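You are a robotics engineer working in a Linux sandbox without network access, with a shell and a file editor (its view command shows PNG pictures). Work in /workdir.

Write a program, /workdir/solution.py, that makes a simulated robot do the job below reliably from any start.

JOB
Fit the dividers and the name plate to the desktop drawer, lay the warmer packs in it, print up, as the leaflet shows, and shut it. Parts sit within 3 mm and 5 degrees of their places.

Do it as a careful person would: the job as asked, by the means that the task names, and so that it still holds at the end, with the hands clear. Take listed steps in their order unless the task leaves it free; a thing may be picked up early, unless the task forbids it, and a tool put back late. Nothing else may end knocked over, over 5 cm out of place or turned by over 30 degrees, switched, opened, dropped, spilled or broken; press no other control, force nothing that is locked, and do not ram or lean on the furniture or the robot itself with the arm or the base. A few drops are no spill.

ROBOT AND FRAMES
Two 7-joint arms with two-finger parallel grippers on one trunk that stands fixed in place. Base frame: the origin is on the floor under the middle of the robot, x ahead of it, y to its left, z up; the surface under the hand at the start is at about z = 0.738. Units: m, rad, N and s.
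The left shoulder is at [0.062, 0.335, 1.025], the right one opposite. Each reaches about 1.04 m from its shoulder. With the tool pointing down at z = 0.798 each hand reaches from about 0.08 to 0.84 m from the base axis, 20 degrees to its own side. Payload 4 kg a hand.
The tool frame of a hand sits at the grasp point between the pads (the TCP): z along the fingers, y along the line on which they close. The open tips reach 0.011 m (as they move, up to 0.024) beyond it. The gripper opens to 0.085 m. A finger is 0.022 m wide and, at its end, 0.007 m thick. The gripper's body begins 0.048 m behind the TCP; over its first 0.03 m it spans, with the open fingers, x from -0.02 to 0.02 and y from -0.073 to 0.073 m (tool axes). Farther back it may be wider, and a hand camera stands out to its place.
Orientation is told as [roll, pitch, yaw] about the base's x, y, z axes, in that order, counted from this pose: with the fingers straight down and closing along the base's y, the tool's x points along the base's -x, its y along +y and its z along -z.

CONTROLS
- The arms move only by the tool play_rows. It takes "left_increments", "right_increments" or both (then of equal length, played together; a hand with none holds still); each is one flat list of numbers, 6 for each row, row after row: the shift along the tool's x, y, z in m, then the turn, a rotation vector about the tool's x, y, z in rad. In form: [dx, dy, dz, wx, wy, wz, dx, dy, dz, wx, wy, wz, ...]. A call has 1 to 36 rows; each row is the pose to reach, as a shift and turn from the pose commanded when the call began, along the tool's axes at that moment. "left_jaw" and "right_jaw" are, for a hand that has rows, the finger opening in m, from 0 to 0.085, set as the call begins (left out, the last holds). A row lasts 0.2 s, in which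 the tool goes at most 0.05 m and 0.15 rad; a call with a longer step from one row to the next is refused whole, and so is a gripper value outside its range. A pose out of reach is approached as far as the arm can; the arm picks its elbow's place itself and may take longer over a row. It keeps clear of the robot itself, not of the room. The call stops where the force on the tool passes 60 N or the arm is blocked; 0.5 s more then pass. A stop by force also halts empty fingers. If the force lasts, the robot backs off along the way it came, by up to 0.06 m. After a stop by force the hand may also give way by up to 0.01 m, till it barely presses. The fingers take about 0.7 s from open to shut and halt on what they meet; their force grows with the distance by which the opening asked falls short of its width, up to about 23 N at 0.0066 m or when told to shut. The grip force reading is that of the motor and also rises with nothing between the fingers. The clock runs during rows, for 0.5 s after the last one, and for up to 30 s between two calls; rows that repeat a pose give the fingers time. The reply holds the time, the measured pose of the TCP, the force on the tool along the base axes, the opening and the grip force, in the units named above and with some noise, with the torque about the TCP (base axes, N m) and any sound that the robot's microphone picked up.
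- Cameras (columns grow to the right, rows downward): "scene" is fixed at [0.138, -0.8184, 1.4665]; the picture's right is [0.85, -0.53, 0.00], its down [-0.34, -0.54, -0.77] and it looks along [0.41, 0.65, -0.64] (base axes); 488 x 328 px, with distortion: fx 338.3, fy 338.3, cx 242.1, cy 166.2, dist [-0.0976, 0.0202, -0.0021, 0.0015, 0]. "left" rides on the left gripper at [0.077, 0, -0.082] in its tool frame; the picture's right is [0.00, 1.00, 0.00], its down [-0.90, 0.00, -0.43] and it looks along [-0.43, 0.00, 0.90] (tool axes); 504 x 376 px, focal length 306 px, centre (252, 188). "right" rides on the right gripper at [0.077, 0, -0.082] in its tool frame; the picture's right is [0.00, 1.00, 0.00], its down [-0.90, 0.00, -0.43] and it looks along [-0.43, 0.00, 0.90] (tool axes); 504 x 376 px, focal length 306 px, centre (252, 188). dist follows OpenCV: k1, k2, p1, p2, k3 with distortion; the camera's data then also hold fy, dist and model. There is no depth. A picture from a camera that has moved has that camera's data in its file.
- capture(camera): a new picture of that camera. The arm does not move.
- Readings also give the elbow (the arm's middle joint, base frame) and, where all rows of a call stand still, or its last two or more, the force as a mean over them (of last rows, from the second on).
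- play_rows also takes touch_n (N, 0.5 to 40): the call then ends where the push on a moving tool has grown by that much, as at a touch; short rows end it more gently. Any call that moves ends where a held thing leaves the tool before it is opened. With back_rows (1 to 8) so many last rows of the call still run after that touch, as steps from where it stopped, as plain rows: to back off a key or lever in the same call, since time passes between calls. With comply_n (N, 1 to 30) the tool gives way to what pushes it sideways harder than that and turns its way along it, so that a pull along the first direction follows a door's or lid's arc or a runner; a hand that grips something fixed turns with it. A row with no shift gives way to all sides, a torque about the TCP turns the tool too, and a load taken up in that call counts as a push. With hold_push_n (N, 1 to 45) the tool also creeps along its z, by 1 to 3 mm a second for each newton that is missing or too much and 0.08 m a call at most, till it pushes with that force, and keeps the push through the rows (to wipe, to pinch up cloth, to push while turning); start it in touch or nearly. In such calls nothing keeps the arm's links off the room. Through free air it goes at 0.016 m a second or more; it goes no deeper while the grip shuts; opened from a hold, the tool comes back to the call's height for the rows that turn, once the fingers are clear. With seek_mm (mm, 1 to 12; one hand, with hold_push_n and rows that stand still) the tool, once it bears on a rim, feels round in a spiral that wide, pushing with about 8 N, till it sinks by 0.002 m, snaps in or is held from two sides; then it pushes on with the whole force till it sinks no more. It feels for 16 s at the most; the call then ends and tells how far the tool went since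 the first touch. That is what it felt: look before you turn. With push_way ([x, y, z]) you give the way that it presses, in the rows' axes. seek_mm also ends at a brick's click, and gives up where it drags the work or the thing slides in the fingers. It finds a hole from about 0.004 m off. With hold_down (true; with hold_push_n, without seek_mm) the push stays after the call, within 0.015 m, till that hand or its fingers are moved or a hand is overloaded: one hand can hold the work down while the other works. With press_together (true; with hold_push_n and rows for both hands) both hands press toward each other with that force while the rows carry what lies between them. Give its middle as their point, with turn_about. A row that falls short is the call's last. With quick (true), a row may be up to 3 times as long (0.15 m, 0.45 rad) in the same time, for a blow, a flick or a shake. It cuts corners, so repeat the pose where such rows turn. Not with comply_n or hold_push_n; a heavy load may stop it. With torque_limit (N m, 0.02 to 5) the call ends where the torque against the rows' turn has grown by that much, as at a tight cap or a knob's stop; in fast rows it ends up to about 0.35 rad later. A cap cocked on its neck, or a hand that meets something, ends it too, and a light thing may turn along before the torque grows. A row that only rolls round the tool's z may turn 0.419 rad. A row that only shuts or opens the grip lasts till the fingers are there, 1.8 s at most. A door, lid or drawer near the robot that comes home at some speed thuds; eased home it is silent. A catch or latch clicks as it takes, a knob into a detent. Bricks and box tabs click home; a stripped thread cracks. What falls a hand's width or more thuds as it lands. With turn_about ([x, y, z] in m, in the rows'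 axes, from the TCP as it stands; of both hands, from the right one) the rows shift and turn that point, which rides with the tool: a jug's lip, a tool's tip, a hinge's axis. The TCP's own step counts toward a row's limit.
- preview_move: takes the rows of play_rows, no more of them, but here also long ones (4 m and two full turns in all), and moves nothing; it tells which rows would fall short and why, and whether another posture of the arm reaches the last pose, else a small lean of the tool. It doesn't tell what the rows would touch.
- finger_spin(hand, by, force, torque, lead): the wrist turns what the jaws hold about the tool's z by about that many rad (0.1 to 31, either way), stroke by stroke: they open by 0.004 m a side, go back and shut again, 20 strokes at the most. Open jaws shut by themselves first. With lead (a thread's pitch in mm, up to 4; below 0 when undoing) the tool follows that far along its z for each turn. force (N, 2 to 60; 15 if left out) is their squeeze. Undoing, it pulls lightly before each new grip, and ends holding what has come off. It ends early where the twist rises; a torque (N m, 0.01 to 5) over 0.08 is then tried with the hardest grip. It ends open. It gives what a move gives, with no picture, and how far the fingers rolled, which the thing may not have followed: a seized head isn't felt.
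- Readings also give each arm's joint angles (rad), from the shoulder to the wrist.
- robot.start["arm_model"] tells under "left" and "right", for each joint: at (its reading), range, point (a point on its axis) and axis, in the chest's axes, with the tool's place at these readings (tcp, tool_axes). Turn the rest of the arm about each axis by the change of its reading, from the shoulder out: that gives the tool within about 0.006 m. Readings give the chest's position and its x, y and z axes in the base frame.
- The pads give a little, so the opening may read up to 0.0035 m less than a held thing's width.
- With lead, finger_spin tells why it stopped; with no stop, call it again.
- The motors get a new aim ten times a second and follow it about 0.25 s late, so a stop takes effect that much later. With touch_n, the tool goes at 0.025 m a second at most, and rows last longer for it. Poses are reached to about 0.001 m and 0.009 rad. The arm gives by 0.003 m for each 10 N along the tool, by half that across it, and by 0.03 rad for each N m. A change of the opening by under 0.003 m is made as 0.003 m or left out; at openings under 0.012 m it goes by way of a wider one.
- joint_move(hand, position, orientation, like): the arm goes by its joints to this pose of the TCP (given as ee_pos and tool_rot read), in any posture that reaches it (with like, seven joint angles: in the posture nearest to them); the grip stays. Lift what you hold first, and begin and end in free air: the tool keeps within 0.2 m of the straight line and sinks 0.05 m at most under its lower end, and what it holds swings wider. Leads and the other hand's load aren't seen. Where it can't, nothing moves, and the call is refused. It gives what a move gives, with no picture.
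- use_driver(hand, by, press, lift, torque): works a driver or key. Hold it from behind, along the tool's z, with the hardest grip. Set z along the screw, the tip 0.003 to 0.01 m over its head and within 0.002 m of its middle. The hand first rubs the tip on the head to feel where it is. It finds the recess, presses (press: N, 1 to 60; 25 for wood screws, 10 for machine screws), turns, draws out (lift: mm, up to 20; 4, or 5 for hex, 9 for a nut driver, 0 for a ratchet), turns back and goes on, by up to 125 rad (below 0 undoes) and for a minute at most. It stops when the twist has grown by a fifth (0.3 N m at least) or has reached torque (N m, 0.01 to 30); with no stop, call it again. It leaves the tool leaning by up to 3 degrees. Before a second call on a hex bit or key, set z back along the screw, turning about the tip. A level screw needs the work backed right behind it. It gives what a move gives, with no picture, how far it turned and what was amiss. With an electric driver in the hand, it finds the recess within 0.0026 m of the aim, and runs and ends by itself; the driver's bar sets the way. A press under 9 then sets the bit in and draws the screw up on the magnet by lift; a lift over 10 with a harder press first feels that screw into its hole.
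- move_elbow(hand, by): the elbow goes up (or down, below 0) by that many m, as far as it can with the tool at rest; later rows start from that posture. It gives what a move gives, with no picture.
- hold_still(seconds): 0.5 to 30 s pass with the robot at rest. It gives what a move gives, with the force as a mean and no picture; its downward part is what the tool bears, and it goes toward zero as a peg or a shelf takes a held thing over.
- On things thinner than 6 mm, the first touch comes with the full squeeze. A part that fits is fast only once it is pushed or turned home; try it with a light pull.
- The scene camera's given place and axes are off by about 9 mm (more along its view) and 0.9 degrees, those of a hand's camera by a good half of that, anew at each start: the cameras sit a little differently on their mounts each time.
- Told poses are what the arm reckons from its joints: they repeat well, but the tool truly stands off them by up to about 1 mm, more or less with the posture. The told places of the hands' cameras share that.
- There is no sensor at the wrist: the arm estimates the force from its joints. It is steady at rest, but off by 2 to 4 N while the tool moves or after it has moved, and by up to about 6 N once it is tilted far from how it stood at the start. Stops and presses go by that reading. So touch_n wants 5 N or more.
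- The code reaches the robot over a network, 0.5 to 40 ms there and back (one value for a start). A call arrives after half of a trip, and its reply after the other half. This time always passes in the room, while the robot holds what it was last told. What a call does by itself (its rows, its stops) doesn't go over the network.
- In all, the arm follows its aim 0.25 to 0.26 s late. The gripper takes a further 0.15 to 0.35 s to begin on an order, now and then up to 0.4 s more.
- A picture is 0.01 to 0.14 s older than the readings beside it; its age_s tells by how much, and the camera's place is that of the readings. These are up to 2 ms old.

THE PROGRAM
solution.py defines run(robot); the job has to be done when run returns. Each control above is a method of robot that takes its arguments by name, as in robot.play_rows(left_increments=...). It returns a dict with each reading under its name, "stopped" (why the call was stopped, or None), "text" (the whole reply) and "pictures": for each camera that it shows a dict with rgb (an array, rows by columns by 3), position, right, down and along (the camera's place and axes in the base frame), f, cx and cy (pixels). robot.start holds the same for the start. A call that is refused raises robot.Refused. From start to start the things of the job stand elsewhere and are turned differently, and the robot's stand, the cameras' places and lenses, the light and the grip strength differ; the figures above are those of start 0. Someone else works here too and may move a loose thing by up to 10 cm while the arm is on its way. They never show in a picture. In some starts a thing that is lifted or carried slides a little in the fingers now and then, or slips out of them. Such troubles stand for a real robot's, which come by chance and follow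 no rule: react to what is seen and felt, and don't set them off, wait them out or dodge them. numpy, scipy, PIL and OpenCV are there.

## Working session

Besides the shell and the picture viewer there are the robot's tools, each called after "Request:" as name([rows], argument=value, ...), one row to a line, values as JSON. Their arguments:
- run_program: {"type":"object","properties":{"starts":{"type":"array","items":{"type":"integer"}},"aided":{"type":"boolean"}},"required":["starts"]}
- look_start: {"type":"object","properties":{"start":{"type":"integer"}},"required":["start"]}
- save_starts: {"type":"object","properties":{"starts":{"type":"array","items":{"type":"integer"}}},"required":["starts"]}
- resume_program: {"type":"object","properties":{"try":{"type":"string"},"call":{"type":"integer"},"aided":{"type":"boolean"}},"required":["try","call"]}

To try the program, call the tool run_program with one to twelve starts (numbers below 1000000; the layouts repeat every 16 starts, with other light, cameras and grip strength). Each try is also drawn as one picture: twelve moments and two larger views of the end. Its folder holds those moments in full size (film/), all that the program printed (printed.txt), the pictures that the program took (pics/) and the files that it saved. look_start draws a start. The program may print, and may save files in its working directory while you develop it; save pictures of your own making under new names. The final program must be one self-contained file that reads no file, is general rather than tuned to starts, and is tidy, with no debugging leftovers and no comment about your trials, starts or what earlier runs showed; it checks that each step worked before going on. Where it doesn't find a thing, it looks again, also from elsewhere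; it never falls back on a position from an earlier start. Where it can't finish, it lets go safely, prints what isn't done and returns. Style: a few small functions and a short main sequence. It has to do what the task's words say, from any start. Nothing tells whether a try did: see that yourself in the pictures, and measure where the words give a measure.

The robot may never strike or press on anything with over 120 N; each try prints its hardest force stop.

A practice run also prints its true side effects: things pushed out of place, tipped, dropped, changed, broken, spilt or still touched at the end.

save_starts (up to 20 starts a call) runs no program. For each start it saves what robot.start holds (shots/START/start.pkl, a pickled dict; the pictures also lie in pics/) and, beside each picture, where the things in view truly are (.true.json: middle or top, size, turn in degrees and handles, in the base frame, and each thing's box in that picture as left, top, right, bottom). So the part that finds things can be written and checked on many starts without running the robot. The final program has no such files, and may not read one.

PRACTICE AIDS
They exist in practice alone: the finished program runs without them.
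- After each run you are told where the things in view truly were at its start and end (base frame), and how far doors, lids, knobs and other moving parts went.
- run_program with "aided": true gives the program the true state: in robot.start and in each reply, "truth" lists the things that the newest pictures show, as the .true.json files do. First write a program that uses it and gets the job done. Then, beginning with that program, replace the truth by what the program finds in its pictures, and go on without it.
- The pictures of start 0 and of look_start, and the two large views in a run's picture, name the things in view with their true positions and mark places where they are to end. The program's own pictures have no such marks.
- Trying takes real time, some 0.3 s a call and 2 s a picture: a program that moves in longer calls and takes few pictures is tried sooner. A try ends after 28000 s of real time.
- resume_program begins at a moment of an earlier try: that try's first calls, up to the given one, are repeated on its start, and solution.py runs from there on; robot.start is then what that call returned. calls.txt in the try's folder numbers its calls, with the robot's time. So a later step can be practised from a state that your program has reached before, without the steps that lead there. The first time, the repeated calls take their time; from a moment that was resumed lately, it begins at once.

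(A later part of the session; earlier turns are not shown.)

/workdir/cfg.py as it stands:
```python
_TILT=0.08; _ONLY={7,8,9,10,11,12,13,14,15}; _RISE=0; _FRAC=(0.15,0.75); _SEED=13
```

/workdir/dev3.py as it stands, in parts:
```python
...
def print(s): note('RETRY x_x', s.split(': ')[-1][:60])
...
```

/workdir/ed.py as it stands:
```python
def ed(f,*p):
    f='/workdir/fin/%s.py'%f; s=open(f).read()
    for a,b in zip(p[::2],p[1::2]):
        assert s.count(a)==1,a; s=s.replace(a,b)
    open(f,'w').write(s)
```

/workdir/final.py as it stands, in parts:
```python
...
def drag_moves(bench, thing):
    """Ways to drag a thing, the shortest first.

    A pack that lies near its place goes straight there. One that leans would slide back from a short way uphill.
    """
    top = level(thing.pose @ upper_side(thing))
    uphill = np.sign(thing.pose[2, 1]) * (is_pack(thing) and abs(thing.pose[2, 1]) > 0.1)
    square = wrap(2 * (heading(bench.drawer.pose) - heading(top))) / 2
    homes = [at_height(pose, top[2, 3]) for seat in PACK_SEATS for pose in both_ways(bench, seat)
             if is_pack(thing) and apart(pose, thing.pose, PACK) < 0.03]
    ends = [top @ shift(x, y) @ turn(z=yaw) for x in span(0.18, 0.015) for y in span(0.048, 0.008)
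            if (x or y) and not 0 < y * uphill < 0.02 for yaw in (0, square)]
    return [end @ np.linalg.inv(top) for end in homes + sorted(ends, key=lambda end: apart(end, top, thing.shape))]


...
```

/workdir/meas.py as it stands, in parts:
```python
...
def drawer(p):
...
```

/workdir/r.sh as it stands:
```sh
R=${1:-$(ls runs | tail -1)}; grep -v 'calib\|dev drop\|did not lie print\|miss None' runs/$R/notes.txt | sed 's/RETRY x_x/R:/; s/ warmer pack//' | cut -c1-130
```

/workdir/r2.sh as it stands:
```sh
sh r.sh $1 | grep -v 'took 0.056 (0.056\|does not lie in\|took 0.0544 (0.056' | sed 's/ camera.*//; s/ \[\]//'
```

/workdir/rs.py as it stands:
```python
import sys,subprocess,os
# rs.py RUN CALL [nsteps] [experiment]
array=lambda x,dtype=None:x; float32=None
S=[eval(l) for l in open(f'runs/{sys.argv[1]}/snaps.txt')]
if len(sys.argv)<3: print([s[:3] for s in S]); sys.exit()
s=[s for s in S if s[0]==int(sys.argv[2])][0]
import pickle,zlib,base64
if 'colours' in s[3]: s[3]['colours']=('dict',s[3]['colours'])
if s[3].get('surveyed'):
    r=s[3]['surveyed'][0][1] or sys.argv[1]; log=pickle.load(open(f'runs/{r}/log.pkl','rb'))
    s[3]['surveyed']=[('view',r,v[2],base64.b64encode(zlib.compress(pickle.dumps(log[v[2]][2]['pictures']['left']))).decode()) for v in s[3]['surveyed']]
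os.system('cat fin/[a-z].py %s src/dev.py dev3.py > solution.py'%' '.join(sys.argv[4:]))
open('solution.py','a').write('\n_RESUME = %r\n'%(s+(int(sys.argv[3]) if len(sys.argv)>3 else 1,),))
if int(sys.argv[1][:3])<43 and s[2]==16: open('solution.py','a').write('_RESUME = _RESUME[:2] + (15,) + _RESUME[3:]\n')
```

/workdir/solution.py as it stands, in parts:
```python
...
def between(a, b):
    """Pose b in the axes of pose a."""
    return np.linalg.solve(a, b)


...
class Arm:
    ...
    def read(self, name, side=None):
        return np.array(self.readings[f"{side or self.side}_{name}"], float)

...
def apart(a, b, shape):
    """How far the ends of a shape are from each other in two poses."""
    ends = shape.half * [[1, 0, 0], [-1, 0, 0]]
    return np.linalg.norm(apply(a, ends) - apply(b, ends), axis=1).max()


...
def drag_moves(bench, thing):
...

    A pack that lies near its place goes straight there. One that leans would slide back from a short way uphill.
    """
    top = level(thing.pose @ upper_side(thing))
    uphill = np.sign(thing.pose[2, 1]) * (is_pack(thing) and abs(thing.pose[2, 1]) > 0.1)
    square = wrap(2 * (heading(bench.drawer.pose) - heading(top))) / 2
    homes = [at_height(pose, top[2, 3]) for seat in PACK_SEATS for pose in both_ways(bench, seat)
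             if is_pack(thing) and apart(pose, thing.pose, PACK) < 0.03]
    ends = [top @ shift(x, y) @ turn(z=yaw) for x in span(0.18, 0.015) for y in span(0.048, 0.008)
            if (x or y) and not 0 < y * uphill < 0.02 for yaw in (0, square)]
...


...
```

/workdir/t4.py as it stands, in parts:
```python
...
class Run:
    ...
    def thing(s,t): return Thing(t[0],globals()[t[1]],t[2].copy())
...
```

Request:
resume_program(try="040_start73", call=181)

```text
start 73: the program ran to its end; ended at 1526 s after 653 calls; force stops 0; side effects: none; picture: runs/081_start73/film.png
truly, at the start (base frame, m): long divider middle [0.678, 0.258, 0.768], turned -8.0 degrees; short divider middle [0.603, 0.303, 0.768], turned -8.0 degrees; short divider middle [0.608, 0.338, 0.768], turned -8.0 degrees; short divider middle [0.612, 0.373, 0.768], turned -8.0 degrees; name plate middle [0.759, 0.338, 0.77], turned -98.0 degrees; foot warmer pack middle [0.414, -0.236, 0.762], turned -98.0 degrees; foot warmer pack middle [0.487, -0.34, 0.762], turned -99.0 degrees; foot warmer pack middle [0.577, -0.358, 0.762], turned 82.0 degrees; foot warmer pack middle [0.789, -0.298, 0.756], turned 167.0 degrees; hand warmer pack middle [0.397, -0.322, 0.762], turned -105.0 degrees; hand warmer pack middle [0.504, -0.254, 0.762], turned 77.0 degrees; hand warmer pack middle [0.594, -0.272, 0.762], turned -104.0 degrees; hand warmer pack middle [0.794, -0.436, 0.756], turned 6.0 degrees; warmer tray middle [0.541, -0.306, 0.751], turned -101.0 degrees; desktop drawer middle [0.523, 0.02, 0.773], slid to 0.1903 (shut 0.0, open 0.2); divider tray middle [0.686, 0.317, 0.755], turned -98.0 degrees
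truly, at the end (base frame, m): long divider middle [0.745, -0.018, 0.779], turned -100.0 degrees; short divider middle [0.761, 0.07, 0.779], turned -10.0 degrees; short divider middle [0.745, -0.019, 0.779], turned -10.0 degrees; short divider middle [0.73, -0.107, 0.779], turned -10.0 degrees; name plate middle [0.61, -0.117, 0.79], turned -100.0 degrees; foot warmer pack middle [0.816, 0.107, 0.773], turned -100.0 degrees; foot warmer pack middle [0.786, -0.071, 0.773], turned -99.0 degrees; foot warmer pack middle [0.77, -0.159, 0.773], turned 80.0 degrees; foot warmer pack middle [0.802, 0.017, 0.773], turned 80.0 degrees; hand warmer pack middle [0.704, 0.034, 0.773], turned 80.0 degrees; hand warmer pack middle [0.691, -0.056, 0.773], turned 80.0 degrees; hand warmer pack middle [0.721, 0.123, 0.773], turned -100.0 degrees; hand warmer pack middle [0.675, -0.144, 0.773], turned 80.0 degrees; warmer tray middle [0.541, -0.306, 0.751], turned -101.0 degrees; divider tray middle [0.689, 0.323, 0.755], turned -96.0 degrees
truly, parts that move: desktop drawer slides from 0 (shut) to 200 (open) mm: 190.3 at the start, -0 to 200 on the way, 0 at the end
```

```bash
cd /workdir && sh r2.sh | grep -v 'miss 0.00[01]'; python rs.py 040_start75 179 12 ex12.py cfg.py; python -c "import solution"
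```

```text
14 DROP travel 0.3158
30 studied (-88.9 -271 -1.26) tilt 1
64 studied (76 -227 5.37) tilt 35
72 toppled
91 studied (78.9 -226 2.61) tilt 21
96 drag foot (75.2 -249 2.61)
114 studied (74.6 -248 1.55) tilt 5
125 DROP travel 0.5
144 studied (51 -129 9.92) tilt 0
149 drag foot (48.6 -136 9.92)
169 drag foot (0.705 -369 -0.824)
188 studied (0.662 -369 -1.02) tilt 0
199 DROP travel 0.6875
216 studied (48.5 -37.5 10.3) tilt 0
221 drag foot (48.5 -45 10.3)
240 DROP travel 0.5625
256 studied (166 -108 65.1) tilt 0
291 DROP travel 0.5789
309 studied (8.82 -75.3 41.4) tilt 1
343 DROP travel 0.7143
360 studied (-47.9 -55.6 10.2) tilt 0
365 drag hand (-48.5 -44.9 10.2)
382 DROP travel 0.375
400 studied (-79.3 -228 2.9) tilt 0
430 blank hand 0 (322 -401 -14.9) tilt 8
436 blank hand 0.8352 (320 -403 -6.78) tilt 0
442 studied (320 -403 -6.22) tilt 2
453 DROP travel 0.6111
469 studied (133 -242 2.38) tilt 7
491 miss 0.002427
502 studied (-46.2 -136 10.3) tilt 0
543 took 0.003 (0.0027) 0.017 lean 0
547 DROP travel 0.2
569 FALLEN name plate [137.2 313.2 -3.9 1399.6 963.6 1206.6]
577 took 0.06 (0.06) 0.074 lean 10
593 took 0.003 (0.0032) 0.017 lean 25
```

Request:
resume_program(try="040_start75", call=179)

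```text
start 75: the program ran to its end; ended at 2078 s after 920 calls; force stops 0; side effects: none; picture: runs/082_start75/film.png
truly, at the start (base frame, m): long divider middle [0.623, 0.322, 0.77], turned -14.0 degrees; short divider middle [0.555, 0.376, 0.77], turned -14.0 degrees; short divider middle [0.563, 0.41, 0.77], turned -14.0 degrees; short divider middle [0.572, 0.444, 0.77], turned -14.0 degrees; foot warmer pack middle [0.389, -0.215, 0.764], turned -93.0 degrees; foot warmer pack middle [0.472, -0.312, 0.764], turned -94.0 degrees; foot warmer pack middle [0.564, -0.321, 0.764], turned 87.0 degrees; foot warmer pack middle [0.664, -0.243, 0.764], turned -92.0 degrees; hand warmer pack middle [0.381, -0.303, 0.764], turned -100.0 degrees; hand warmer pack middle [0.481, -0.225, 0.764], turned 82.0 degrees; hand warmer pack middle [0.573, -0.234, 0.764], turned -99.0 degrees; hand warmer pack middle [0.752, -0.356, 0.761], turned -139.0 degrees; desktop drawer middle [0.504, 0.062, 0.775], slid to 0.181 (shut 0.0, open 0.2); divider tray middle [0.638, 0.38, 0.757], turned -104.0 degrees; desktop drawer unit middle [0.724, 0.031, 0.784], turned -98.0 degrees; warmer tray middle [0.522, -0.273, 0.753], turned -96.0 degrees
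truly, at the end (base frame, m): long divider middle [0.718, 0.032, 0.781], turned -98.0 degrees; short divider middle [0.731, 0.121, 0.781], turned -8.0 degrees; short divider middle [0.718, 0.031, 0.781], turned -8.0 degrees; short divider middle [0.705, -0.057, 0.781], turned -8.0 degrees; name plate middle [0.587, -0.071, 0.792], turned 82.0 degrees; foot warmer pack middle [0.748, -0.109, 0.775], turned 82.0 degrees; foot warmer pack middle [0.761, -0.019, 0.775], turned -98.0 degrees; foot warmer pack middle [0.773, 0.07, 0.775], turned 82.0 degrees; foot warmer pack middle [0.785, 0.16, 0.775], turned -98.0 degrees; hand warmer pack middle [0.665, -0.006, 0.775], turned -98.0 degrees; hand warmer pack middle [0.678, 0.084, 0.775], turned 82.0 degrees; hand warmer pack middle [0.69, 0.173, 0.775], turned -98.0 degrees; hand warmer pack middle [0.652, -0.095, 0.775], turned -98.0 degrees; warmer tray middle [0.522, -0.273, 0.753], turned -96.0 degrees; divider tray middle [0.638, 0.381, 0.757], turned -104.0 degrees
truly, parts that move: desktop drawer slides from 0 (shut) to 200 (open) mm: 181 at the start, -0 to 200 on the way, 0 at the end
```

```bash
cd /workdir && sh r2.sh | grep -v 'miss 0.00[01]'
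```

```text
14 DROP travel 0.5882
30 studied (110 -51.2 66.2) tilt 1
38 R: it slipped out of the fingers.
55 studied (110 -51.9 66.4) tilt 1
88 DROP travel 0.1875
104 studied (95.1 -343 -0.224) tilt 1
117 drag foot (94.9 -352 -0.29)
135 studied (94.8 -351 0.253) tilt 0
157 miss 8.917e-05
170 DROP travel 0.3571
187 studied (-1.32 -306 19.6) tilt 0
221 DROP travel 0.4444
237 blank foot 0.9582 (0.33 -229 1.64) tilt 20
242 drag foot (1.68 -261 1.64)
257 blank foot 0.9051 (1.74 -258 4.47) tilt 0
270 drag foot (3.1 -268 4.02)
286 blank foot 0.8853 (1.73 -265 2.85) tilt 0
299 drag foot (0.621 -274 1.57)
314 blank foot 0.9024 (2.81 -274 1.44) tilt 0
327 drag foot (3.81 -265 0.667)
342 blank foot 0.8865 (2.45 -274 1.41) tilt 0
355 drag foot (3.21 -267 0.456)
370 blank foot 0.8865 (3.47 -273 1.32) tilt 0
383 drag foot (3.89 -282 0.196)
398 blank foot 0.9343 (3.79 -279 -0.185) tilt 0
413 turned lean 77
425 studied (153 -154 65.1) tilt 0
458 DROP travel 0.2353
477 studied (76 -228 1.28) tilt 20
482 drag hand (76 -260 1.28)
501 studied (75.7 -256 2.33) tilt 8
537 DROP travel 0.4
553 studied (-9.54 -223 0.316) tilt 15
558 drag hand (-20.2 -250 0.316)
577 studied (-18.4 -250 3.39) tilt 10
612 DROP travel 0.2857
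629 studied (-93.8 -314 -0.165) tilt 3
660 blank hand 0.878 (293 -380 -4.63) tilt 0
666 studied (293 -379 -6.8) tilt 1
677 DROP travel 0.5625
693 studied (110 -271 -0.695) tilt 2
733 took 0.003 (0.0028) 0.017 lean 0
737 DROP travel 0.64
759 FALLEN name plate [-60.4 106.5 30.9 1007.8 -1333.4 -1002.7]
766 R: the name plate is not in the fingers.
791 FALLEN name plate [-60.8 107.2 31.1 994.3 -1335.1 -1013.3]
798 R: it slipped out of the fingers.
822 FALLEN name plate [-61.2 111.7 29.9 1031.1 -1331.5 -1049.7]
829 took 0.06 (0.06) 0.074 lean 13
844 took 0.003 (0.0028) 0.017 lean 25
865 miss 0.01554
875 studied (-46.5 120 10.7) tilt 2
880 drag hand (-48.5 136 10.7)
```

```bash
cd /workdir && python - <<'E'
from ed import ed
ed('e', '''    return [end @ np.linalg.inv(top) for end in homes + sorted(ends, key=lambda end: apart(end, top, thing.shape))]
''', '''    ends.sort(key=lambda end: apart(end, top, thing.shape) - 0.2 * abs(between(bench.drawer.pose, end)[1, 3]))
    return [end @ np.linalg.inv(top) for end in homes + ends]
''', '"""Ways to drag a thing, the shortest first.\n', '"""Ways to drag a thing: short ones, and those that lead away from the unit, first.\n')
E
cat fin/[a-z].py > solution.py; python -c "import solution"; awk 'length>120{print FILENAME": "FNR}' solution.py; wc -l solution.py
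python - <<'E'
import ast,re,collections
src=open('/workdir/solution.py').read(); t=ast.parse(src)
names=set()
for n in ast.walk(t):
    if isinstance(n,(ast.FunctionDef,ast.ClassDef)): names.add(n.name)
for n in t.body:
    if isinstance(n,ast.Assign):
        for x in ast.walk(n.targets[0]):
            if isinstance(x,ast.Name): names.add(x.id)
print('unused:',[n for n in names if len(re.findall(r'\b'+n+r'\b',src))<2])
import builtins,symtable
import solution
def walk(s):
    for y in s.get_symbols():
        if y.is_global() and y.is_referenced() and not hasattr(solution,y.get_name()) and not hasattr(builtins,y.get_name()): print('undefined',s.get_name(),y.get_name())
    for c in s.get_children(): walk(c)
walk(symtable.symtable(src,'s','exec'))
for f in ast.walk(t):
    if isinstance(f,ast.FunctionDef):
        st={x.id for x in ast.walk(f) if isinstance(x,ast.Name) and isinstance(x.ctx,ast.Store)}|{a.arg for a in f.args.args}
        ld={x.id for x in ast.walk(f) if isinstance(x,ast.Name) and isinstance(x.ctx,ast.Load)}
        if st-ld-{'_','self'}: print('unused local',f.name,st-ld-{'_','self'})
E
grep -n 'open(\|truth\|pickle\|print(' solution.py; sed -n 1,150p fin/g.py
```

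```text
1848 solution.py
unused: []
undefined top s
undefined top x
undefined top y
undefined top part
undefined top b
undefined top name
570:def read_print(pack, view):
606:            read_print(pack, view)
1577:    read_print(pack, max(views, key=lambda view: fit(pack, [view], FIXED, (), [1.5])))
1632:        read_print(pack, view)
1722:    read_print(pack, view)
1830:            print(f"While trying to {task}: {mishap}.")
1848:        print(f"Not done: {', '.join(step[0] for step in steps)}.")
# ---------------------------------------------------------------- packs

def stray_packs(bench, view):
    """The packs in the view that are not laid yet."""
    def is_laid(pack):
        return any(np.linalg.norm(view.project(pack.pose[:3, 3]) - view.project(laid.pose[:3, 3])) < 20
                   for laid in bench.contents() if laid.name == pack.name)

    packs = find_packs(view, bench.height(0.012))
    for pack in packs:
        bench.colours.setdefault(pack.name, []).append(wrapper_colour(pack, view))
    return [pack for pack in packs if not is_laid(pack)]


def blank_packs(bench, name, view, seen):
    """What else in the view has the colour of this kind of pack: one may stand on edge or lie print down."""
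    packs = [thing for thing in bench.known() + seen if thing.shape is PACK]
    pixels = find_patches(view, np.median(bench.colours[name], 0), packs) if name in bench.colours else []
    return [Thing(name, BLANK, shift(*view.on_plane(pixel, bench.height(0.025))[0])) for pixel in pixels]


def study_pack(bench, arm, pack):
    """Measures a pack that may lie any way, from several sides."""
    views = bench.look_round(arm, pack, 0.26)
    spots = np.stack(np.meshgrid(span(0.04, 0.003), span(0.04, 0.003), span(0.045, 0.003) + 0.04), -1)
    spots = apply(at_height(level(pack.pose), bench.height(0)), spots.reshape(len(spots), -1, 3))
    purple = sum(cv2.remap(diamonds(view, bench.height(0.02)), np.float32(view.project(spots)), None, cv2.INTER_LINEAR)
                 for view in views)
    pack.pose = shift(*spots.reshape(-1, 3)[purple.argmax()]) @ shift(z=-DIAMOND[2])
    if search(pack, views, (0.005, 0.005, 0.003, 0.6, 0.6, PI / 2), TUMBLED) < 0.5:
        raise Trouble(f"the {pack.name} is not where it was")
    read_print(pack, max(views, key=lambda view: fit(pack, [view], FIXED, (), [1.5])))


def study_blank(bench, arm, pack):
    """Measures by its edges a pack of which only the colour was seen. Tells whether there is one.

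    Away from the unit nearly all its edges have to show, for the tray's wood can have a like colour.
    """
    views, middle = bench.look_round(arm, pack, 0.3), span(0.006, 0.003)
    enough = 0.6 if is_over_unit(bench, pack, 0.055) else 0.78
    if fit_blank(pack, views, bench.obstacles()) < enough:
        return False
    colour = np.median(bench.colours[pack.name], 0)
    plain = max(colour_match(face_colours(view, pack.pose, middle, middle), colour).mean() for view in views)
    if plain < 0.3 and pack.pose[2, 2] > 0.55:          # its print is up after all
        pack.shape = PACK
        study_pack(bench, arm, pack)
    return True


def seek_pack(bench, free):
    """Looks round for a pack for the free seats: the farthest ahead or, after a mishap, the one that was handled."""
    def rank(pack):
        if lost:
            return gap(pack.pose, lost.pose) - 0.06 * (pack.shape is BLANK) - is_over_unit(bench, pack)
        return gap(pack.pose, shift(2, -0.3))

    arm, name, lost = bench.right, free[0].name, bench.loose
    spots = [(0.07, -0.33), (0.1, -0.5), (0.05, -0.15), (0.25, -0.35), (-0.08, -0.35), (0.0, 0.05)]
    for x, y in [between(bench.drawer.pose, lost.pose)[:2, 3]] + spots if lost else spots:
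        view = bench.view_drawer(arm, (x, y, 0), 0.42)
        seen = stray_packs(bench, view)
        wanted = [pack for pack in seen if pack.name == name]
        if len(wanted) < (len(free) if lost else 1):
            wanted += blank_packs(bench, name, view, seen)
        wanted.sort(key=rank)
        for pack in wanted:
            bench.loose, bench.packs = pack, [other for other in seen if other is not pack]
            if pack.shape is BLANK:
                if study_blank(bench, arm, pack):
                    return pack
            elif lost or is_over_unit(bench, pack):
                study_pack(bench, arm, pack)
                return pack
            elif pack is wanted[-1] or plan_grasp(arm, pack, both_ways(bench, free[0]), bench.obstacles()):
                return pack
    raise Trouble(f"no {name} is to be seen")


def locate_pack(bench, arm, pack, view):
    """Measures a pack from close by, or from farther off if glare hides its print or it has been moved."""
    start, expected = arm.aim, pack.pose
    if pack.shape is BLANK:
        fit(pack, [view], SLIDING, bench.known() + bench.packs, (2.5, 1.5))
    elif search(pack, [view], (0.015, 0.015, 0.012, 0, 0, 0.15), LYING) > 0.7:
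        read_print(pack, view)
    else:
        pack.pose, opening = expected, arm.read("opening")
        study_pack(bench, arm, pack)
        arm.travel(start, bench.height(0.11), jaw=opening)
    if pack.pose[2, 2] > np.cos(0.06):
        pack.pose = level(pack.pose)


def measure_hold(arm, pack):
    """The tool's pose in the frame of the pack that it holds, which may have slid in the fingers."""
    meant, view = arm.pose @ np.linalg.inv(arm.load.hold), arm.look()
    for pitch in (0.4, 0.1):
        pack.pose = meant
        if search(pack, [view], (0.015, 0.002, 0.012, 0.2, pitch, 0), PACK_IN_HAND) > 0.7:
            roll = to_six(between(meant, pack.pose))[3]     # the pads keep it square
            return between(pack.pose @ turn(x=-roll), arm.pose)
    raise Trouble(f"the {pack.name} is not to be seen in the fingers")


def carry_pack(bench, arm, pack, seat):
    """Takes the pack, sees how it sits in the fingers once over its cell, and sets it down there."""
    grasp = take(bench, arm, pack, both_ways(bench, seat), locate_pack)
    if pack.name != seat.name:
        raise Trouble(f"a {pack.name} is in the fingers")
    arm.slide(shift(z=0.025) @ arm.aim)
    tool = grasp.seat @ grasp.hold
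    arm.travel(shift(z=0.062) @ tool, tool[2, 3] + 0.07, speed=0.15)
    tool = grasp.seat @ measure_hold(arm, pack)
    arm.move(shift(z=0.058) @ tool, 0.05)
    arm.slide(tool, 0.025, touch_n=8)
    if arm.pose[2, 3] > tool[2, 3] + 0.012:
        bench.loose = seat.at(grasp.seat)               # the next look is for what lies there
        raise Trouble(f"the {pack.name} does not go into its cell")
    arm.release(grasp.width + 0.002)
    arm.slide(shift(z=0.018) @ arm.aim, 0.03)
    arm.grip(0.052)                                     # narrower, to rise clear of the dividers
    arm.slide(shift(z=0.05) @ arm.aim, 0.08)
    pack.pose = bench.drawer.pose @ seat.pose


def topple(bench, arm, pack):
    """Draws the upper edge of a pack that stands or leans steeply to the side where it has more room to lie."""
    def room(way):
        ray = pack.pose[:3, 3] + np.arange(0.01, 0.09, 0.003)[:, None] * way - (0, 0, 0.01)
        return sum(not inside(ray[:end + 1], bench.known()) for end in range(len(ray)))

    edge = pack.pose @ shift(*PACK.half * (0, np.sign(pack.pose[2, 1]), pack.pose[2, 2]))
    across = level(pack.pose)[:3, 1]
    move = shift(*(0.045 + 0.03 * pack.pose[2, 2]) * max((across, -across), key=room))
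    for lean, upright in itertools.product((0, 0.15, 0.3, 0.45), drag_holds(arm, edge, 0, 0)):
        tool = arm.leant(upright, edge[:3, 3], lean)
        if arm.reaches(tool, 0.03) and not inside(apply(tool @ shift(z=0.004), hand_points(0)), bench.obstacles()):
            return drag(bench, arm, pack, 0, tool, move)
    return drag_clear(bench, arm, pack, [])


def free_up(bench, arm, pack):
    """Moves a pack that the fingers cannot get at."""
    if abs(pack.pose[2, 1]) > 0.5 and not is_over_unit(bench, pack):
        return topple(bench, arm, pack)
    return drag_clear(bench, arm, pack, [])
```

```bash
cd /workdir && cat fin/[a-z].py | diff - solution.py && echo same && wc -l solution.py && cp solution.py keep_final.py
```

```text
same
1848 solution.py
```

Request:
run_program(starts=[93,94,95,96,97,98,99,100,101,102,103,104])

```text
start 93: the program ran to its end; ended at 812 s after 477 calls; force stops 0; side effects: none; picture: runs/083_start93/film.png
truly, at the start (base frame, m): long divider middle [0.636, 0.312, 0.758], turned 8.0 degrees; short divider middle [0.552, 0.336, 0.758], turned 8.0 degrees; short divider middle [0.548, 0.37, 0.758], turned 8.0 degrees; short divider middle [0.543, 0.405, 0.758], turned 8.0 degrees; name plate middle [0.694, 0.41, 0.76], turned -82.0 degrees; foot warmer pack middle [0.454, -0.263, 0.752], turned -88.0 degrees; foot warmer pack middle [0.544, -0.352, 0.752], turned -89.0 degrees; foot warmer pack middle [0.636, -0.354, 0.752], turned 92.0 degrees; foot warmer pack middle [0.73, -0.268, 0.752], turned -87.0 degrees; hand warmer pack middle [0.452, -0.351, 0.752], turned -95.0 degrees; hand warmer pack middle [0.546, -0.264, 0.752], turned 87.0 degrees; hand warmer pack middle [0.638, -0.266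, 0.752], turned -94.0 degrees; hand warmer pack middle [0.728, -0.356, 0.752], turned -93.0 degrees; desktop drawer middle [0.527, 0.01, 0.763], slid to 0.1825 (shut 0.0, open 0.2); warmer tray middle [0.591, -0.309, 0.741], turned -91.0 degrees; desktop drawer unit middle [0.75, 0.006, 0.772], turned -91.0 degrees
truly, at the end (base frame, m): long divider middle [0.745, 0.007, 0.769], turned -91.0 degrees; short divider middle [0.746, 0.096, 0.769], turned -1.0 degrees; short divider middle [0.745, 0.006, 0.769], turned -1.0 degrees; short divider middle [0.743, -0.084, 0.769], turned -1.0 degrees; name plate middle [0.626, -0.112, 0.78], turned -91.0 degrees; foot warmer pack middle [0.793, -0.129, 0.763], turned -91.0 degrees; foot warmer pack middle [0.793, -0.039, 0.763], turned -91.0 degrees; foot warmer pack middle [0.795, 0.05, 0.763], turned 89.0 degrees; hand warmer pack middle [0.695, -0.128, 0.763], turned -91.0 degrees; hand warmer pack middle [0.696, -0.037, 0.763], turned 89.0 degrees; hand warmer pack middle [0.698, 0.053, 0.763], turned -91.0 degrees; divider tray middle [0.628, 0.372, 0.745], turned -82.0 degrees; warmer tray middle [0.591, -0.309, 0.741], turned -91.0 degrees
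truly, parts that move: desktop drawer slides from 0 (shut) to 200 (open) mm: 182.5 at the start, -0 to 200 on the way, 0 at the end
While trying to lay a hand warmer pack: the hand warmer pack is not where it was.

start 94: the program ran to its end; ended at 792 s after 461 calls; force stops 0; side effects: none; picture: runs/083_start94/film.png
truly, at the start (base frame, m): long divider middle [0.565, 0.299, 0.765], turned -2.0 degrees; short divider middle [0.486, 0.336, 0.765], turned -2.0 degrees; short divider middle [0.487, 0.371, 0.765], turned -2.0 degrees; short divider middle [0.488, 0.406, 0.765], turned -2.0 degrees; name plate middle [0.637, 0.387, 0.767], turned -92.0 degrees; foot warmer pack middle [0.491, -0.3, 0.759], turned -81.0 degrees; foot warmer pack middle [0.592, -0.378, 0.759], turned -82.0 degrees; foot warmer pack middle [0.683, -0.368, 0.759], turned 99.0 degrees; foot warmer pack middle [0.766, -0.271, 0.759], turned -80.0 degrees; hand warmer pack middle [0.5, -0.387, 0.759], turned -88.0 degrees; hand warmer pack middle [0.583, -0.29, 0.759], turned 94.0 degrees; hand warmer pack middle [0.674, -0.281, 0.759], turned -87.0 degrees; hand warmer pack middle [0.775, -0.359, 0.759], turned -86.0 degrees; desktop drawer middle [0.497, 0.0, 0.77], slid to 0.2 (shut 0.0, open 0.2); warmer tray middle [0.633, -0.329, 0.748], turned -84.0 degrees; desktop drawer unit middle [0.736, 0.035, 0.779], turned -82.0 degrees
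truly, at the end (base frame, m): name plate middle [0.632, -0.101, 0.787], turned 98.0 degrees; divider tray middle [0.566, 0.359, 0.752], turned -91.0 degrees; warmer tray middle [0.633, -0.329, 0.748], turned -84.0 degrees
truly, parts that move: desktop drawer slides from 0 (shut) to 200 (open) mm: 200 at the start, -0 to 200 on the way, 0 at the end
While trying to lay a hand warmer pack: it slipped out of the fingers.

start 95: the program ran to its end; ended at 776 s after 455 calls; force stops 0; side effects: none; picture: runs/083_start95/film.png
truly, at the start (base frame, m): long divider middle [0.718, 0.28, 0.756], turned -15.0 degrees; short divider middle [0.65, 0.335, 0.756], turned -15.0 degrees; short divider middle [0.659, 0.369, 0.756], turned -15.0 degrees; short divider middle [0.669, 0.402, 0.756], turned -15.0 degrees; name plate middle [0.809, 0.348, 0.758], turned -105.0 degrees; foot warmer pack middle [0.436, -0.201, 0.75], turned -102.0 degrees; foot warmer pack middle [0.501, -0.31, 0.75], turned -103.0 degrees; foot warmer pack middle [0.59, -0.334, 0.75], turned 78.0 degrees; foot warmer pack middle [0.702, -0.274, 0.75], turned -101.0 degrees; hand warmer pack middle [0.412, -0.286, 0.75], turned -109.0 degrees; hand warmer pack middle [0.524, -0.225, 0.75], turned 73.0 degrees; hand warmer pack middle [0.613, -0.249, 0.75], turned -108.0 degrees; hand warmer pack middle [0.679, -0.359, 0.75], turned -107.0 degrees; desktop drawer middle [0.564, 0.05, 0.762], slid to 0.1885 (shut 0.0, open 0.2); warmer tray middle [0.557, -0.28, 0.739], turned -105.0 degrees; divider tray middle [0.734, 0.338, 0.743], turned -105.0 degrees
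truly, at the end (base frame, m): long divider middle [0.781, -0.003, 0.767], turned -104.0 degrees; short divider middle [0.781, -0.003, 0.767], turned -14.0 degrees; short divider middle [0.76, -0.09, 0.767], turned -14.0 degrees; name plate middle [0.64, -0.092, 0.778], turned 76.0 degrees; foot warmer pack middle [0.796, -0.145, 0.761], turned -104.0 degrees; foot warmer pack middle [0.818, -0.058, 0.761], turned -104.0 degrees; foot warmer pack middle [0.84, 0.029, 0.761], turned 76.0 degrees; hand warmer pack middle [0.702, -0.123, 0.761], turned -104.0 degrees; hand warmer pack middle [0.724, -0.035, 0.761], turned 76.0 degrees; warmer tray middle [0.557, -0.28, 0.739], turned -105.0 degrees; divider tray middle [0.736, 0.337, 0.743], turned -106.0 degrees
truly, parts that move: desktop drawer slides from 0 (shut) to 200 (open) mm: 188.5 at the start, -0 to 200 on the way, 0.2 at the end

start 96: the program ran to its end; ended at 1205 s after 644 calls; force stops 0; side effects: none; picture: runs/083_start96/film.png
truly, at the start (base frame, m): long divider middle [0.632, 0.156, 0.763], turned -13.0 degrees; short divider middle [0.562, 0.209, 0.763], turned -13.0 degrees; short divider middle [0.57, 0.243, 0.763], turned -13.0 degrees; short divider middle [0.578, 0.277, 0.763], turned -13.0 degrees; name plate middle [0.721, 0.228, 0.765], turned -103.0 degrees; foot warmer pack middle [0.4, -0.358, 0.757], turned -101.0 degrees; foot warmer pack middle [0.469, -0.465, 0.757], turned -102.0 degrees; foot warmer pack middle [0.559, -0.486, 0.757], turned 79.0 degrees; foot warmer pack middle [0.669, -0.422, 0.757], turned -100.0 degrees; hand warmer pack middle [0.38, -0.443, 0.757], turned -108.0 degrees; hand warmer pack middle [0.49, -0.379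, 0.757], turned 74.0 degrees; hand warmer pack middle [0.579, -0.401, 0.757], turned -107.0 degrees; hand warmer pack middle [0.648, -0.508, 0.757], turned -106.0 degrees; warmer tray middle [0.524, -0.433, 0.746], turned -104.0 degrees; desktop drawer middle [0.518, -0.104, 0.769], slid to 0.1896 (shut 0.0, open 0.2); divider tray middle [0.646, 0.215, 0.75], turned -103.0 degrees
truly, at the end (base frame, m): name plate middle [0.601, -0.243, 0.785], turned 79.0 degrees; warmer tray middle [0.524, -0.433, 0.746], turned -104.0 degrees; divider tray middle [0.646, 0.216, 0.75], turned -104.0 degrees
truly, parts that move: desktop drawer slides from 0 (shut) to 200 (open) mm: 189.6 at the start, 0 to 200 on the way, 0 at the end
While trying to fit the short divider: it slipped out of the fingers.
While trying to fit the short divider: the short divider is not in the fingers.
While trying to fit the short divider: the short divider is not where it was.
While trying to fit the short divider: the fingers cannot get at the short divider.
While trying to lay a hand warmer pack: it slipped out of the fingers.

start 97: the program ran to its end; ended at 808 s after 468 calls; force stops 0; side effects: none; picture: runs/083_start97/film.png
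truly, at the start (base frame, m): long divider middle [0.7, 0.279, 0.762], turned -6.0 degrees; short divider middle [0.624, 0.322, 0.762], turned -6.0 degrees; short divider middle [0.627, 0.356, 0.762], turned -6.0 degrees; short divider middle [0.631, 0.391, 0.762], turned -6.0 degrees; name plate middle [0.779, 0.362, 0.764], turned -96.0 degrees; foot warmer pack middle [0.442, -0.261, 0.756], turned -96.0 degrees; foot warmer pack middle [0.52, -0.362, 0.756], turned -97.0 degrees; foot warmer pack middle [0.611, -0.375, 0.756], turned 84.0 degrees; foot warmer pack middle [0.715, -0.302, 0.756], turned -95.0 degrees; hand warmer pack middle [0.429, -0.348, 0.756], turned -103.0 degrees; hand warmer pack middle [0.533, -0.275, 0.756], turned 79.0 degrees; hand warmer pack middle [0.624, -0.288, 0.756], turned -102.0 degrees; hand warmer pack middle [0.702, -0.389, 0.756], turned -101.0 degrees; desktop drawer middle [0.547, 0.007, 0.768], slid to 0.1874 (shut 0.0, open 0.2); warmer tray middle [0.572, -0.325, 0.745], turned -99.0 degrees; desktop drawer unit middle [0.773, -0.026, 0.776], turned -99.0 degrees
truly, at the end (base frame, m): long divider middle [0.767, -0.026, 0.773], turned -99.0 degrees; short divider middle [0.78, 0.063, 0.773], turned -9.0 degrees; short divider middle [0.767, -0.025, 0.773], turned -9.0 degrees; short divider middle [0.754, -0.115, 0.773], turned -9.0 degrees; name plate middle [0.635, -0.127, 0.784], turned 81.0 degrees; foot warmer pack middle [0.797, -0.167, 0.767], turned -99.0 degrees; foot warmer pack middle [0.81, -0.078, 0.767], turned -99.0 degrees; foot warmer pack middle [0.823, 0.012, 0.767], turned 81.0 degrees; hand warmer pack middle [0.701, -0.152, 0.767], turned -99.0 degrees; hand warmer pack middle [0.714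, -0.063, 0.767], turned 82.0 degrees; hand warmer pack middle [0.728, 0.026, 0.767], turned -98.0 degrees; warmer tray middle [0.572, -0.325, 0.745], turned -99.0 degrees; divider tray middle [0.706, 0.339, 0.749], turned -96.0 degrees
truly, parts that move: desktop drawer slides from 0 (shut) to 200 (open) mm: 187.4 at the start, -0 to 200 on the way, 0 at the end

start 98: the program ran to its end; ended at 820 s after 490 calls; force stops 0; side effects: none; picture: runs/083_start98/film.png
truly, at the start (base frame, m): long divider middle [0.598, 0.297, 0.764], turned 17.0 degrees; short divider middle [0.511, 0.307, 0.764], turned 17.0 degrees; short divider middle [0.501, 0.341, 0.764], turned 17.0 degrees; short divider middle [0.49, 0.374, 0.764], turned 17.0 degrees; name plate middle [0.638, 0.404, 0.766], turned -73.0 degrees; foot warmer pack middle [0.49, -0.309, 0.758], turned -82.0 degrees; foot warmer pack middle [0.588, -0.39, 0.758], turned -83.0 degrees; foot warmer pack middle [0.68, -0.383, 0.758], turned 98.0 degrees; foot warmer pack middle [0.765, -0.288, 0.758], turned -81.0 degrees; hand warmer pack middle [0.497, -0.397, 0.758], turned -89.0 degrees; hand warmer pack middle [0.581, -0.302, 0.758], turned 93.0 degrees; hand warmer pack middle [0.673, -0.295, 0.758], turned -88.0 degrees; hand warmer pack middle [0.772, -0.375, 0.758], turned -87.0 degrees; desktop drawer middle [0.522, -0.009, 0.77], slid to 0.1868 (shut 0.0, open 0.2); warmer tray middle [0.631, -0.342, 0.747], turned -85.0 degrees; desktop drawer unit middle [0.748, 0.016, 0.778], turned -84.0 degrees
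truly, at the end (base frame, m): name plate middle [0.64, -0.117, 0.786], turned -84.0 degrees; divider tray middle [0.58, 0.355, 0.751], turned -73.0 degrees; warmer tray middle [0.631, -0.342, 0.747], turned -85.0 degrees
truly, parts that move: desktop drawer slides from 0 (shut) to 200 (open) mm: 186.8 at the start, -0 to 200 on the way, 0 at the end
While trying to lay a hand warmer pack: it slipped out of the fingers.

start 99: the program ran to its end; ended at 781 s after 452 calls; force stops 0; side effects: none; picture: runs/083_start99/film.png
truly, at the start (base frame, m): long divider middle [0.566, 0.344, 0.76], turned -5.0 degrees; short divider middle [0.49, 0.386, 0.76], turned -5.0 degrees; short divider middle [0.493, 0.421, 0.76], turned -5.0 degrees; short divider middle [0.497, 0.456, 0.76], turned -5.0 degrees; name plate middle [0.645, 0.427, 0.762], turned -95.0 degrees; foot warmer pack middle [0.447, -0.261, 0.754], turned -82.0 degrees; foot warmer pack middle [0.546, -0.341, 0.754], turned -83.0 degrees; foot warmer pack middle [0.638, -0.334, 0.754], turned 98.0 degrees; foot warmer pack middle [0.722, -0.238, 0.754], turned -81.0 degrees; hand warmer pack middle [0.443, -0.336, 0.754], turned -83.0 degrees; hand warmer pack middle [0.539, -0.254, 0.754], turned 93.0 degrees; hand warmer pack middle [0.63, -0.246, 0.754], turned -88.0 degrees; hand warmer pack middle [0.729, -0.326, 0.754], turned -87.0 degrees; desktop drawer middle [0.499, 0.042, 0.766], slid to 0.1789 (shut 0.0, open 0.2); divider tray middle [0.572, 0.404, 0.747], turned -95.0 degrees; desktop drawer unit middle [0.719, 0.056, 0.774], turned -86.0 degrees
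truly, at the end (base frame, m): long divider middle [0.713, 0.055, 0.771], turned -87.0 degrees; short divider middle [0.708, 0.146, 0.771], turned 3.0 degrees; short divider middle [0.714, 0.056, 0.771], turned 3.0 degrees; short divider middle [0.719, -0.034, 0.771], turned 4.0 degrees; name plate middle [0.605, -0.071, 0.782], turned 93.0 degrees; foot warmer pack middle [0.771, -0.077, 0.765], turned -86.0 degrees; foot warmer pack middle [0.765, 0.014, 0.765], turned -87.0 degrees; foot warmer pack middle [0.761, 0.104, 0.765], turned 93.0 degrees; hand warmer pack middle [0.674, -0.082, 0.765], turned -87.0 degrees; hand warmer pack middle [0.669, 0.008, 0.765], turned 93.0 degrees; hand warmer pack middle [0.663, 0.098, 0.765], turned -87.0 degrees; divider tray middle [0.572, 0.404, 0.747], turned -95.0 degrees; warmer tray middle [0.588, -0.294, 0.743], turned -85.0 degrees
truly, parts that move: desktop drawer slides from 0 (shut) to 200 (open) mm: 178.9 at the start, -0 to 200 on the way, 0 at the end

start 100: the program ran to its end; ended at 801 s after 479 calls; force stops 0; side effects: none; picture: runs/083_start100/film.png
truly, at the start (base frame, m): long divider middle [0.541, 0.336, 0.761], turned 17.0 degrees; short divider middle [0.454, 0.347, 0.761], turned 17.0 degrees; short divider middle [0.444, 0.38, 0.761], turned 17.0 degrees; short divider middle [0.434, 0.414, 0.761], turned 17.0 degrees; name plate middle [0.583, 0.442, 0.763], turned -73.0 degrees; foot warmer pack middle [0.508, -0.24, 0.755], turned -71.0 degrees; foot warmer pack middle [0.62, -0.299, 0.755], turned -72.0 degrees; foot warmer pack middle [0.709, -0.274, 0.755], turned 109.0 degrees; foot warmer pack middle [0.773, -0.165, 0.755], turned -70.0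 degrees; hand warmer pack middle [0.532, -0.324, 0.755], turned -78.0 degrees; hand warmer pack middle [0.596, -0.215, 0.755], turned 104.0 degrees; hand warmer pack middle [0.685, -0.19, 0.755], turned -77.0 degrees; hand warmer pack middle [0.797, -0.249, 0.755], turned -76.0 degrees; desktop drawer middle [0.506, 0.063, 0.767], slid to 0.1792 (shut 0.0, open 0.2); warmer tray middle [0.653, -0.245, 0.744], turned -74.0 degrees; divider tray middle [0.524, 0.393, 0.748], turned -73.0 degrees
truly, at the end (base frame, m): name plate middle [0.631, -0.03, 0.783], turned -76.0 degrees; divider tray middle [0.524, 0.394, 0.748], turned -73.0 degrees; warmer tray middle [0.653, -0.245, 0.744], turned -74.0 degrees
truly, parts that move: desktop drawer slides from 0 (shut) to 200 (open) mm: 179.2 at the start, -0 to 200 on the way, 0 at the end

start 101: the program ran to its end; ended at 1546 s after 762 calls; force stops 0; side effects: none; picture: runs/083_start101/film.png
truly, at the start (base frame, m): long divider middle [0.538, 0.266, 0.769], turned -3.0 degrees; short divider middle [0.461, 0.306, 0.769], turned -3.0 degrees; short divider middle [0.463, 0.341, 0.769], turned -3.0 degrees; short divider middle [0.465, 0.376, 0.769], turned -3.0 degrees; name plate middle [0.614, 0.352, 0.771], turned -93.0 degrees; foot warmer pack middle [0.453, -0.324, 0.763], turned -84.0 degrees; foot warmer pack middle [0.55, -0.407, 0.763], turned -85.0 degrees; foot warmer pack middle [0.642, -0.401, 0.763], turned 96.0 degrees; foot warmer pack middle [0.729, -0.308, 0.763], turned -83.0 degrees; hand warmer pack middle [0.458, -0.412, 0.763], turned -91.0 degrees; hand warmer pack middle [0.545, -0.319, 0.763], turned 91.0 degrees; hand warmer pack middle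 [0.637, -0.313, 0.763], turned -90.0 degrees; hand warmer pack middle [0.734, -0.396, 0.763], turned -89.0 degrees; warmer tray middle [0.593, -0.36, 0.752], turned -87.0 degrees; desktop drawer middle [0.488, -0.041, 0.774], slid to 0.2 (shut 0.0, open 0.2); divider tray middle [0.542, 0.326, 0.756], turned -93.0 degrees
truly, at the end (base frame, m): name plate middle [0.615, -0.154, 0.791], turned 93.0 degrees; divider tray middle [0.542, 0.327, 0.756], turned -93.0 degrees; warmer tray middle [0.593, -0.36, 0.752], turned -87.0 degrees
truly, parts that move: desktop drawer slides from 0 (shut) to 200 (open) mm: 200 at the start, -0 to 200 on the way, 0 at the end
While trying to fit the short divider: it slipped out of the fingers.
While trying to fit the short divider: the fingers cannot get at the short divider.
While trying to fit the short divider: it slipped out of the fingers.
While trying to fit the short divider: the short divider is not in the fingers.
While trying to fit the short divider: the fingers meet something beside the short divider.
While trying to fit the short divider: the short divider is not in the fingers.
While trying to fit the short divider: the short divider is not in the fingers.
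While trying to fit the short divider: the short divider is not in the fingers.
While trying to fit the short divider: the short divider is not in the fingers.
While trying to fit the short divider: the fingers cannot get at the short divider.
While trying to lay a hand warmer pack: it slipped out of the fingers.

start 102: the program ran to its end; ended at 777 s after 452 calls; force stops 0; side effects: none; picture: runs/083_start102/film.png
truly, at the start (base frame, m): long divider middle [0.61, 0.303, 0.754], turned -6.0 degrees; short divider middle [0.534, 0.347, 0.754], turned -6.0 degrees; short divider middle [0.538, 0.381, 0.754], turned -6.0 degrees; short divider middle [0.542, 0.416, 0.754], turned -6.0 degrees; name plate middle [0.689, 0.385, 0.756], turned -96.0 degrees; foot warmer pack middle [0.432, -0.317, 0.748], turned -85.0 degrees; foot warmer pack middle [0.527, -0.402, 0.748], turned -86.0 degrees; foot warmer pack middle [0.619, -0.399, 0.748], turned 95.0 degrees; foot warmer pack middle [0.708, -0.308, 0.748], turned -84.0 degrees; hand warmer pack middle [0.435, -0.405, 0.748], turned -92.0 degrees; hand warmer pack middle [0.524, -0.314, 0.748], turned 90.0 degrees; hand warmer pack middle [0.616, -0.311, 0.748], turned -91.0 degrees; hand warmer pack middle [0.711, -0.396, 0.748], turned -90.0 degrees; warmer tray middle [0.571, -0.357, 0.737], turned -88.0 degrees; desktop drawer middle [0.511, -0.002, 0.759], slid to 0.1777 (shut 0.0, open 0.2); desktop drawer unit middle [0.73, -0.004, 0.768], turned -91.0 degrees
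truly, at the end (base frame, m): long divider middle [0.724, -0.004, 0.765], turned -91.0 degrees; short divider middle [0.725, 0.085, 0.765], turned -1.0 degrees; short divider middle [0.725, -0.005, 0.765], turned -1.0 degrees; short divider middle [0.723, -0.094, 0.765], turned -1.0 degrees; name plate middle [0.607, -0.123, 0.776], turned 89.0 degrees; foot warmer pack middle [0.772, -0.14, 0.759], turned -90.0 degrees; foot warmer pack middle [0.773, -0.049, 0.759], turned -91.0 degrees; foot warmer pack middle [0.774, 0.041, 0.759], turned 89.0 degrees; hand warmer pack middle [0.676, -0.139, 0.759], turned -91.0 degrees; hand warmer pack middle [0.675, -0.049, 0.759], turned 89.0 degrees; hand warmer pack middle [0.679, 0.133, 0.759], turned -91.0 degrees; warmer tray middle [0.572, -0.357, 0.737], turned -88.0 degrees; divider tray middle [0.616, 0.363, 0.741], turned -96.0 degrees
truly, parts that move: desktop drawer slides from 0 (shut) to 200 (open) mm: 177.7 at the start, 0 to 200 on the way, 0 at the end

start 103: the program ran to its end; ended at 807 s after 472 calls; force stops 0; side effects: none; picture: runs/083_start103/film.png
truly, at the start (base frame, m): long divider middle [0.586, 0.401, 0.757], turned 11.0 degrees; short divider middle [0.501, 0.42, 0.757], turned 11.0 degrees; short divider middle [0.495, 0.455, 0.757], turned 11.0 degrees; short divider middle [0.489, 0.489, 0.757], turned 11.0 degrees; name plate middle [0.639, 0.502, 0.759], turned -79.0 degrees; foot warmer pack middle [0.504, -0.173, 0.751], turned -82.0 degrees; foot warmer pack middle [0.604, -0.251, 0.751], turned -83.0 degrees; foot warmer pack middle [0.696, -0.243, 0.751], turned 98.0 degrees; foot warmer pack middle [0.779, -0.146, 0.751], turned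 -81.0 degrees; hand warmer pack middle [0.513, -0.26, 0.751], turned -89.0 degrees; hand warmer pack middle [0.596, -0.164, 0.751], turned 93.0 degrees; hand warmer pack middle [0.687, -0.155, 0.751], turned -88.0 degrees; hand warmer pack middle [0.787, -0.234, 0.751], turned -87.0 degrees; desktop drawer middle [0.548, 0.117, 0.762], slid to 0.1831 (shut 0.0, open 0.2); divider tray middle [0.575, 0.459, 0.744], turned -79.0 degrees; warmer tray middle [0.646, -0.203, 0.74], turned -85.0 degrees
truly, at the end (base frame, m): long divider middle [0.765, 0.139, 0.768], turned -84.0 degrees; short divider middle [0.756, 0.228, 0.768], turned 6.0 degrees; short divider middle [0.765, 0.138, 0.768], turned 6.0 degrees; short divider middle [0.774, 0.05, 0.768], turned 6.0 degrees; name plate middle [0.662, 0.008, 0.779], turned 96.0 degrees; foot warmer pack middle [0.827, 0.009, 0.762], turned -84.0 degrees; foot warmer pack middle [0.818, 0.099, 0.762], turned -84.0 degrees; foot warmer pack middle [0.809, 0.189, 0.762], turned 96.0 degrees; hand warmer pack middle [0.731, 0.0, 0.762], turned -84.0 degrees; hand warmer pack middle [0.723, 0.089, 0.762], turned 96.0 degrees; hand warmer pack middle [0.713, 0.179, 0.762], turned -84.0 degrees; divider tray middle [0.575, 0.459, 0.744], turned -79.0 degrees; warmer tray middle [0.646, -0.203, 0.74], turned -85.0 degrees
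truly, parts that move: desktop drawer slides from 0 (shut) to 200 (open) mm: 183.1 at the start, -0 to 200 on the way, 0 at the end
While trying to lay a hand warmer pack: the hand warmer pack is not where it was.

start 104: the program ran to its end; ended at 759 s after 447 calls; force stops 0; side effects: none; picture: runs/083_start104/film.png
truly, at the start (base frame, m): long divider middle [0.576, 0.434, 0.755], turned 10.0 degrees; short divider middle [0.491, 0.454, 0.755], turned 10.0 degrees; short divider middle [0.485, 0.488, 0.755], turned 10.0 degrees; short divider middle [0.479, 0.523, 0.755], turned 10.0 degrees; name plate middle [0.629, 0.535, 0.757], turned -80.0 degrees; foot warmer pack middle [0.531, -0.14, 0.749], turned -76.0 degrees; foot warmer pack middle [0.637, -0.209, 0.749], turned -77.0 degrees; foot warmer pack middle [0.728, -0.192, 0.749], turned 104.0 degrees; foot warmer pack middle [0.802, -0.089, 0.749], turned -75.0 degrees; hand warmer pack middle [0.547, -0.226, 0.749], turned -83.0 degrees; hand warmer pack middle [0.621, -0.123, 0.749], turned 99.0 degrees; hand warmer pack middle [0.712, -0.106, 0.749], turned -82.0 degrees; hand warmer pack middle [0.818, -0.175, 0.749], turned -81.0 degrees; desktop drawer middle [0.535, 0.151, 0.761], slid to 0.1891 (shut 0.0, open 0.2); warmer tray middle [0.674, -0.157, 0.738], turned -79.0 degrees; divider tray middle [0.566, 0.493, 0.742], turned -80.0 degrees
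truly, at the end (base frame, m): long divider middle [0.755, 0.197, 0.766], turned -78.0 degrees; short divider middle [0.737, 0.285, 0.766], turned 12.0 degrees; short divider middle [0.755, 0.197, 0.766], turned 12.0 degrees; short divider middle [0.773, 0.109, 0.766], turned 12.0 degrees; name plate middle [0.665, 0.056, 0.777], turned 101.0 degrees; foot warmer pack middle [0.83, 0.075, 0.76], turned -78.0 degrees; foot warmer pack middle [0.812, 0.163, 0.76], turned -78.0 degrees; foot warmer pack middle [0.793, 0.252, 0.76], turned 102.0 degrees; hand warmer pack middle [0.735, 0.055, 0.76], turned -78.0 degrees; hand warmer pack middle [0.717, 0.143, 0.76], turned 102.0 degrees; hand warmer pack middle [0.699, 0.232, 0.76], turned -78.0 degrees; divider tray middle [0.566, 0.493, 0.742], turned -80.0 degrees
truly, parts that move: desktop drawer slides from 0 (shut) to 200 (open) mm: 189.1 at the start, -0 to 200 on the way, 0 at the end
```

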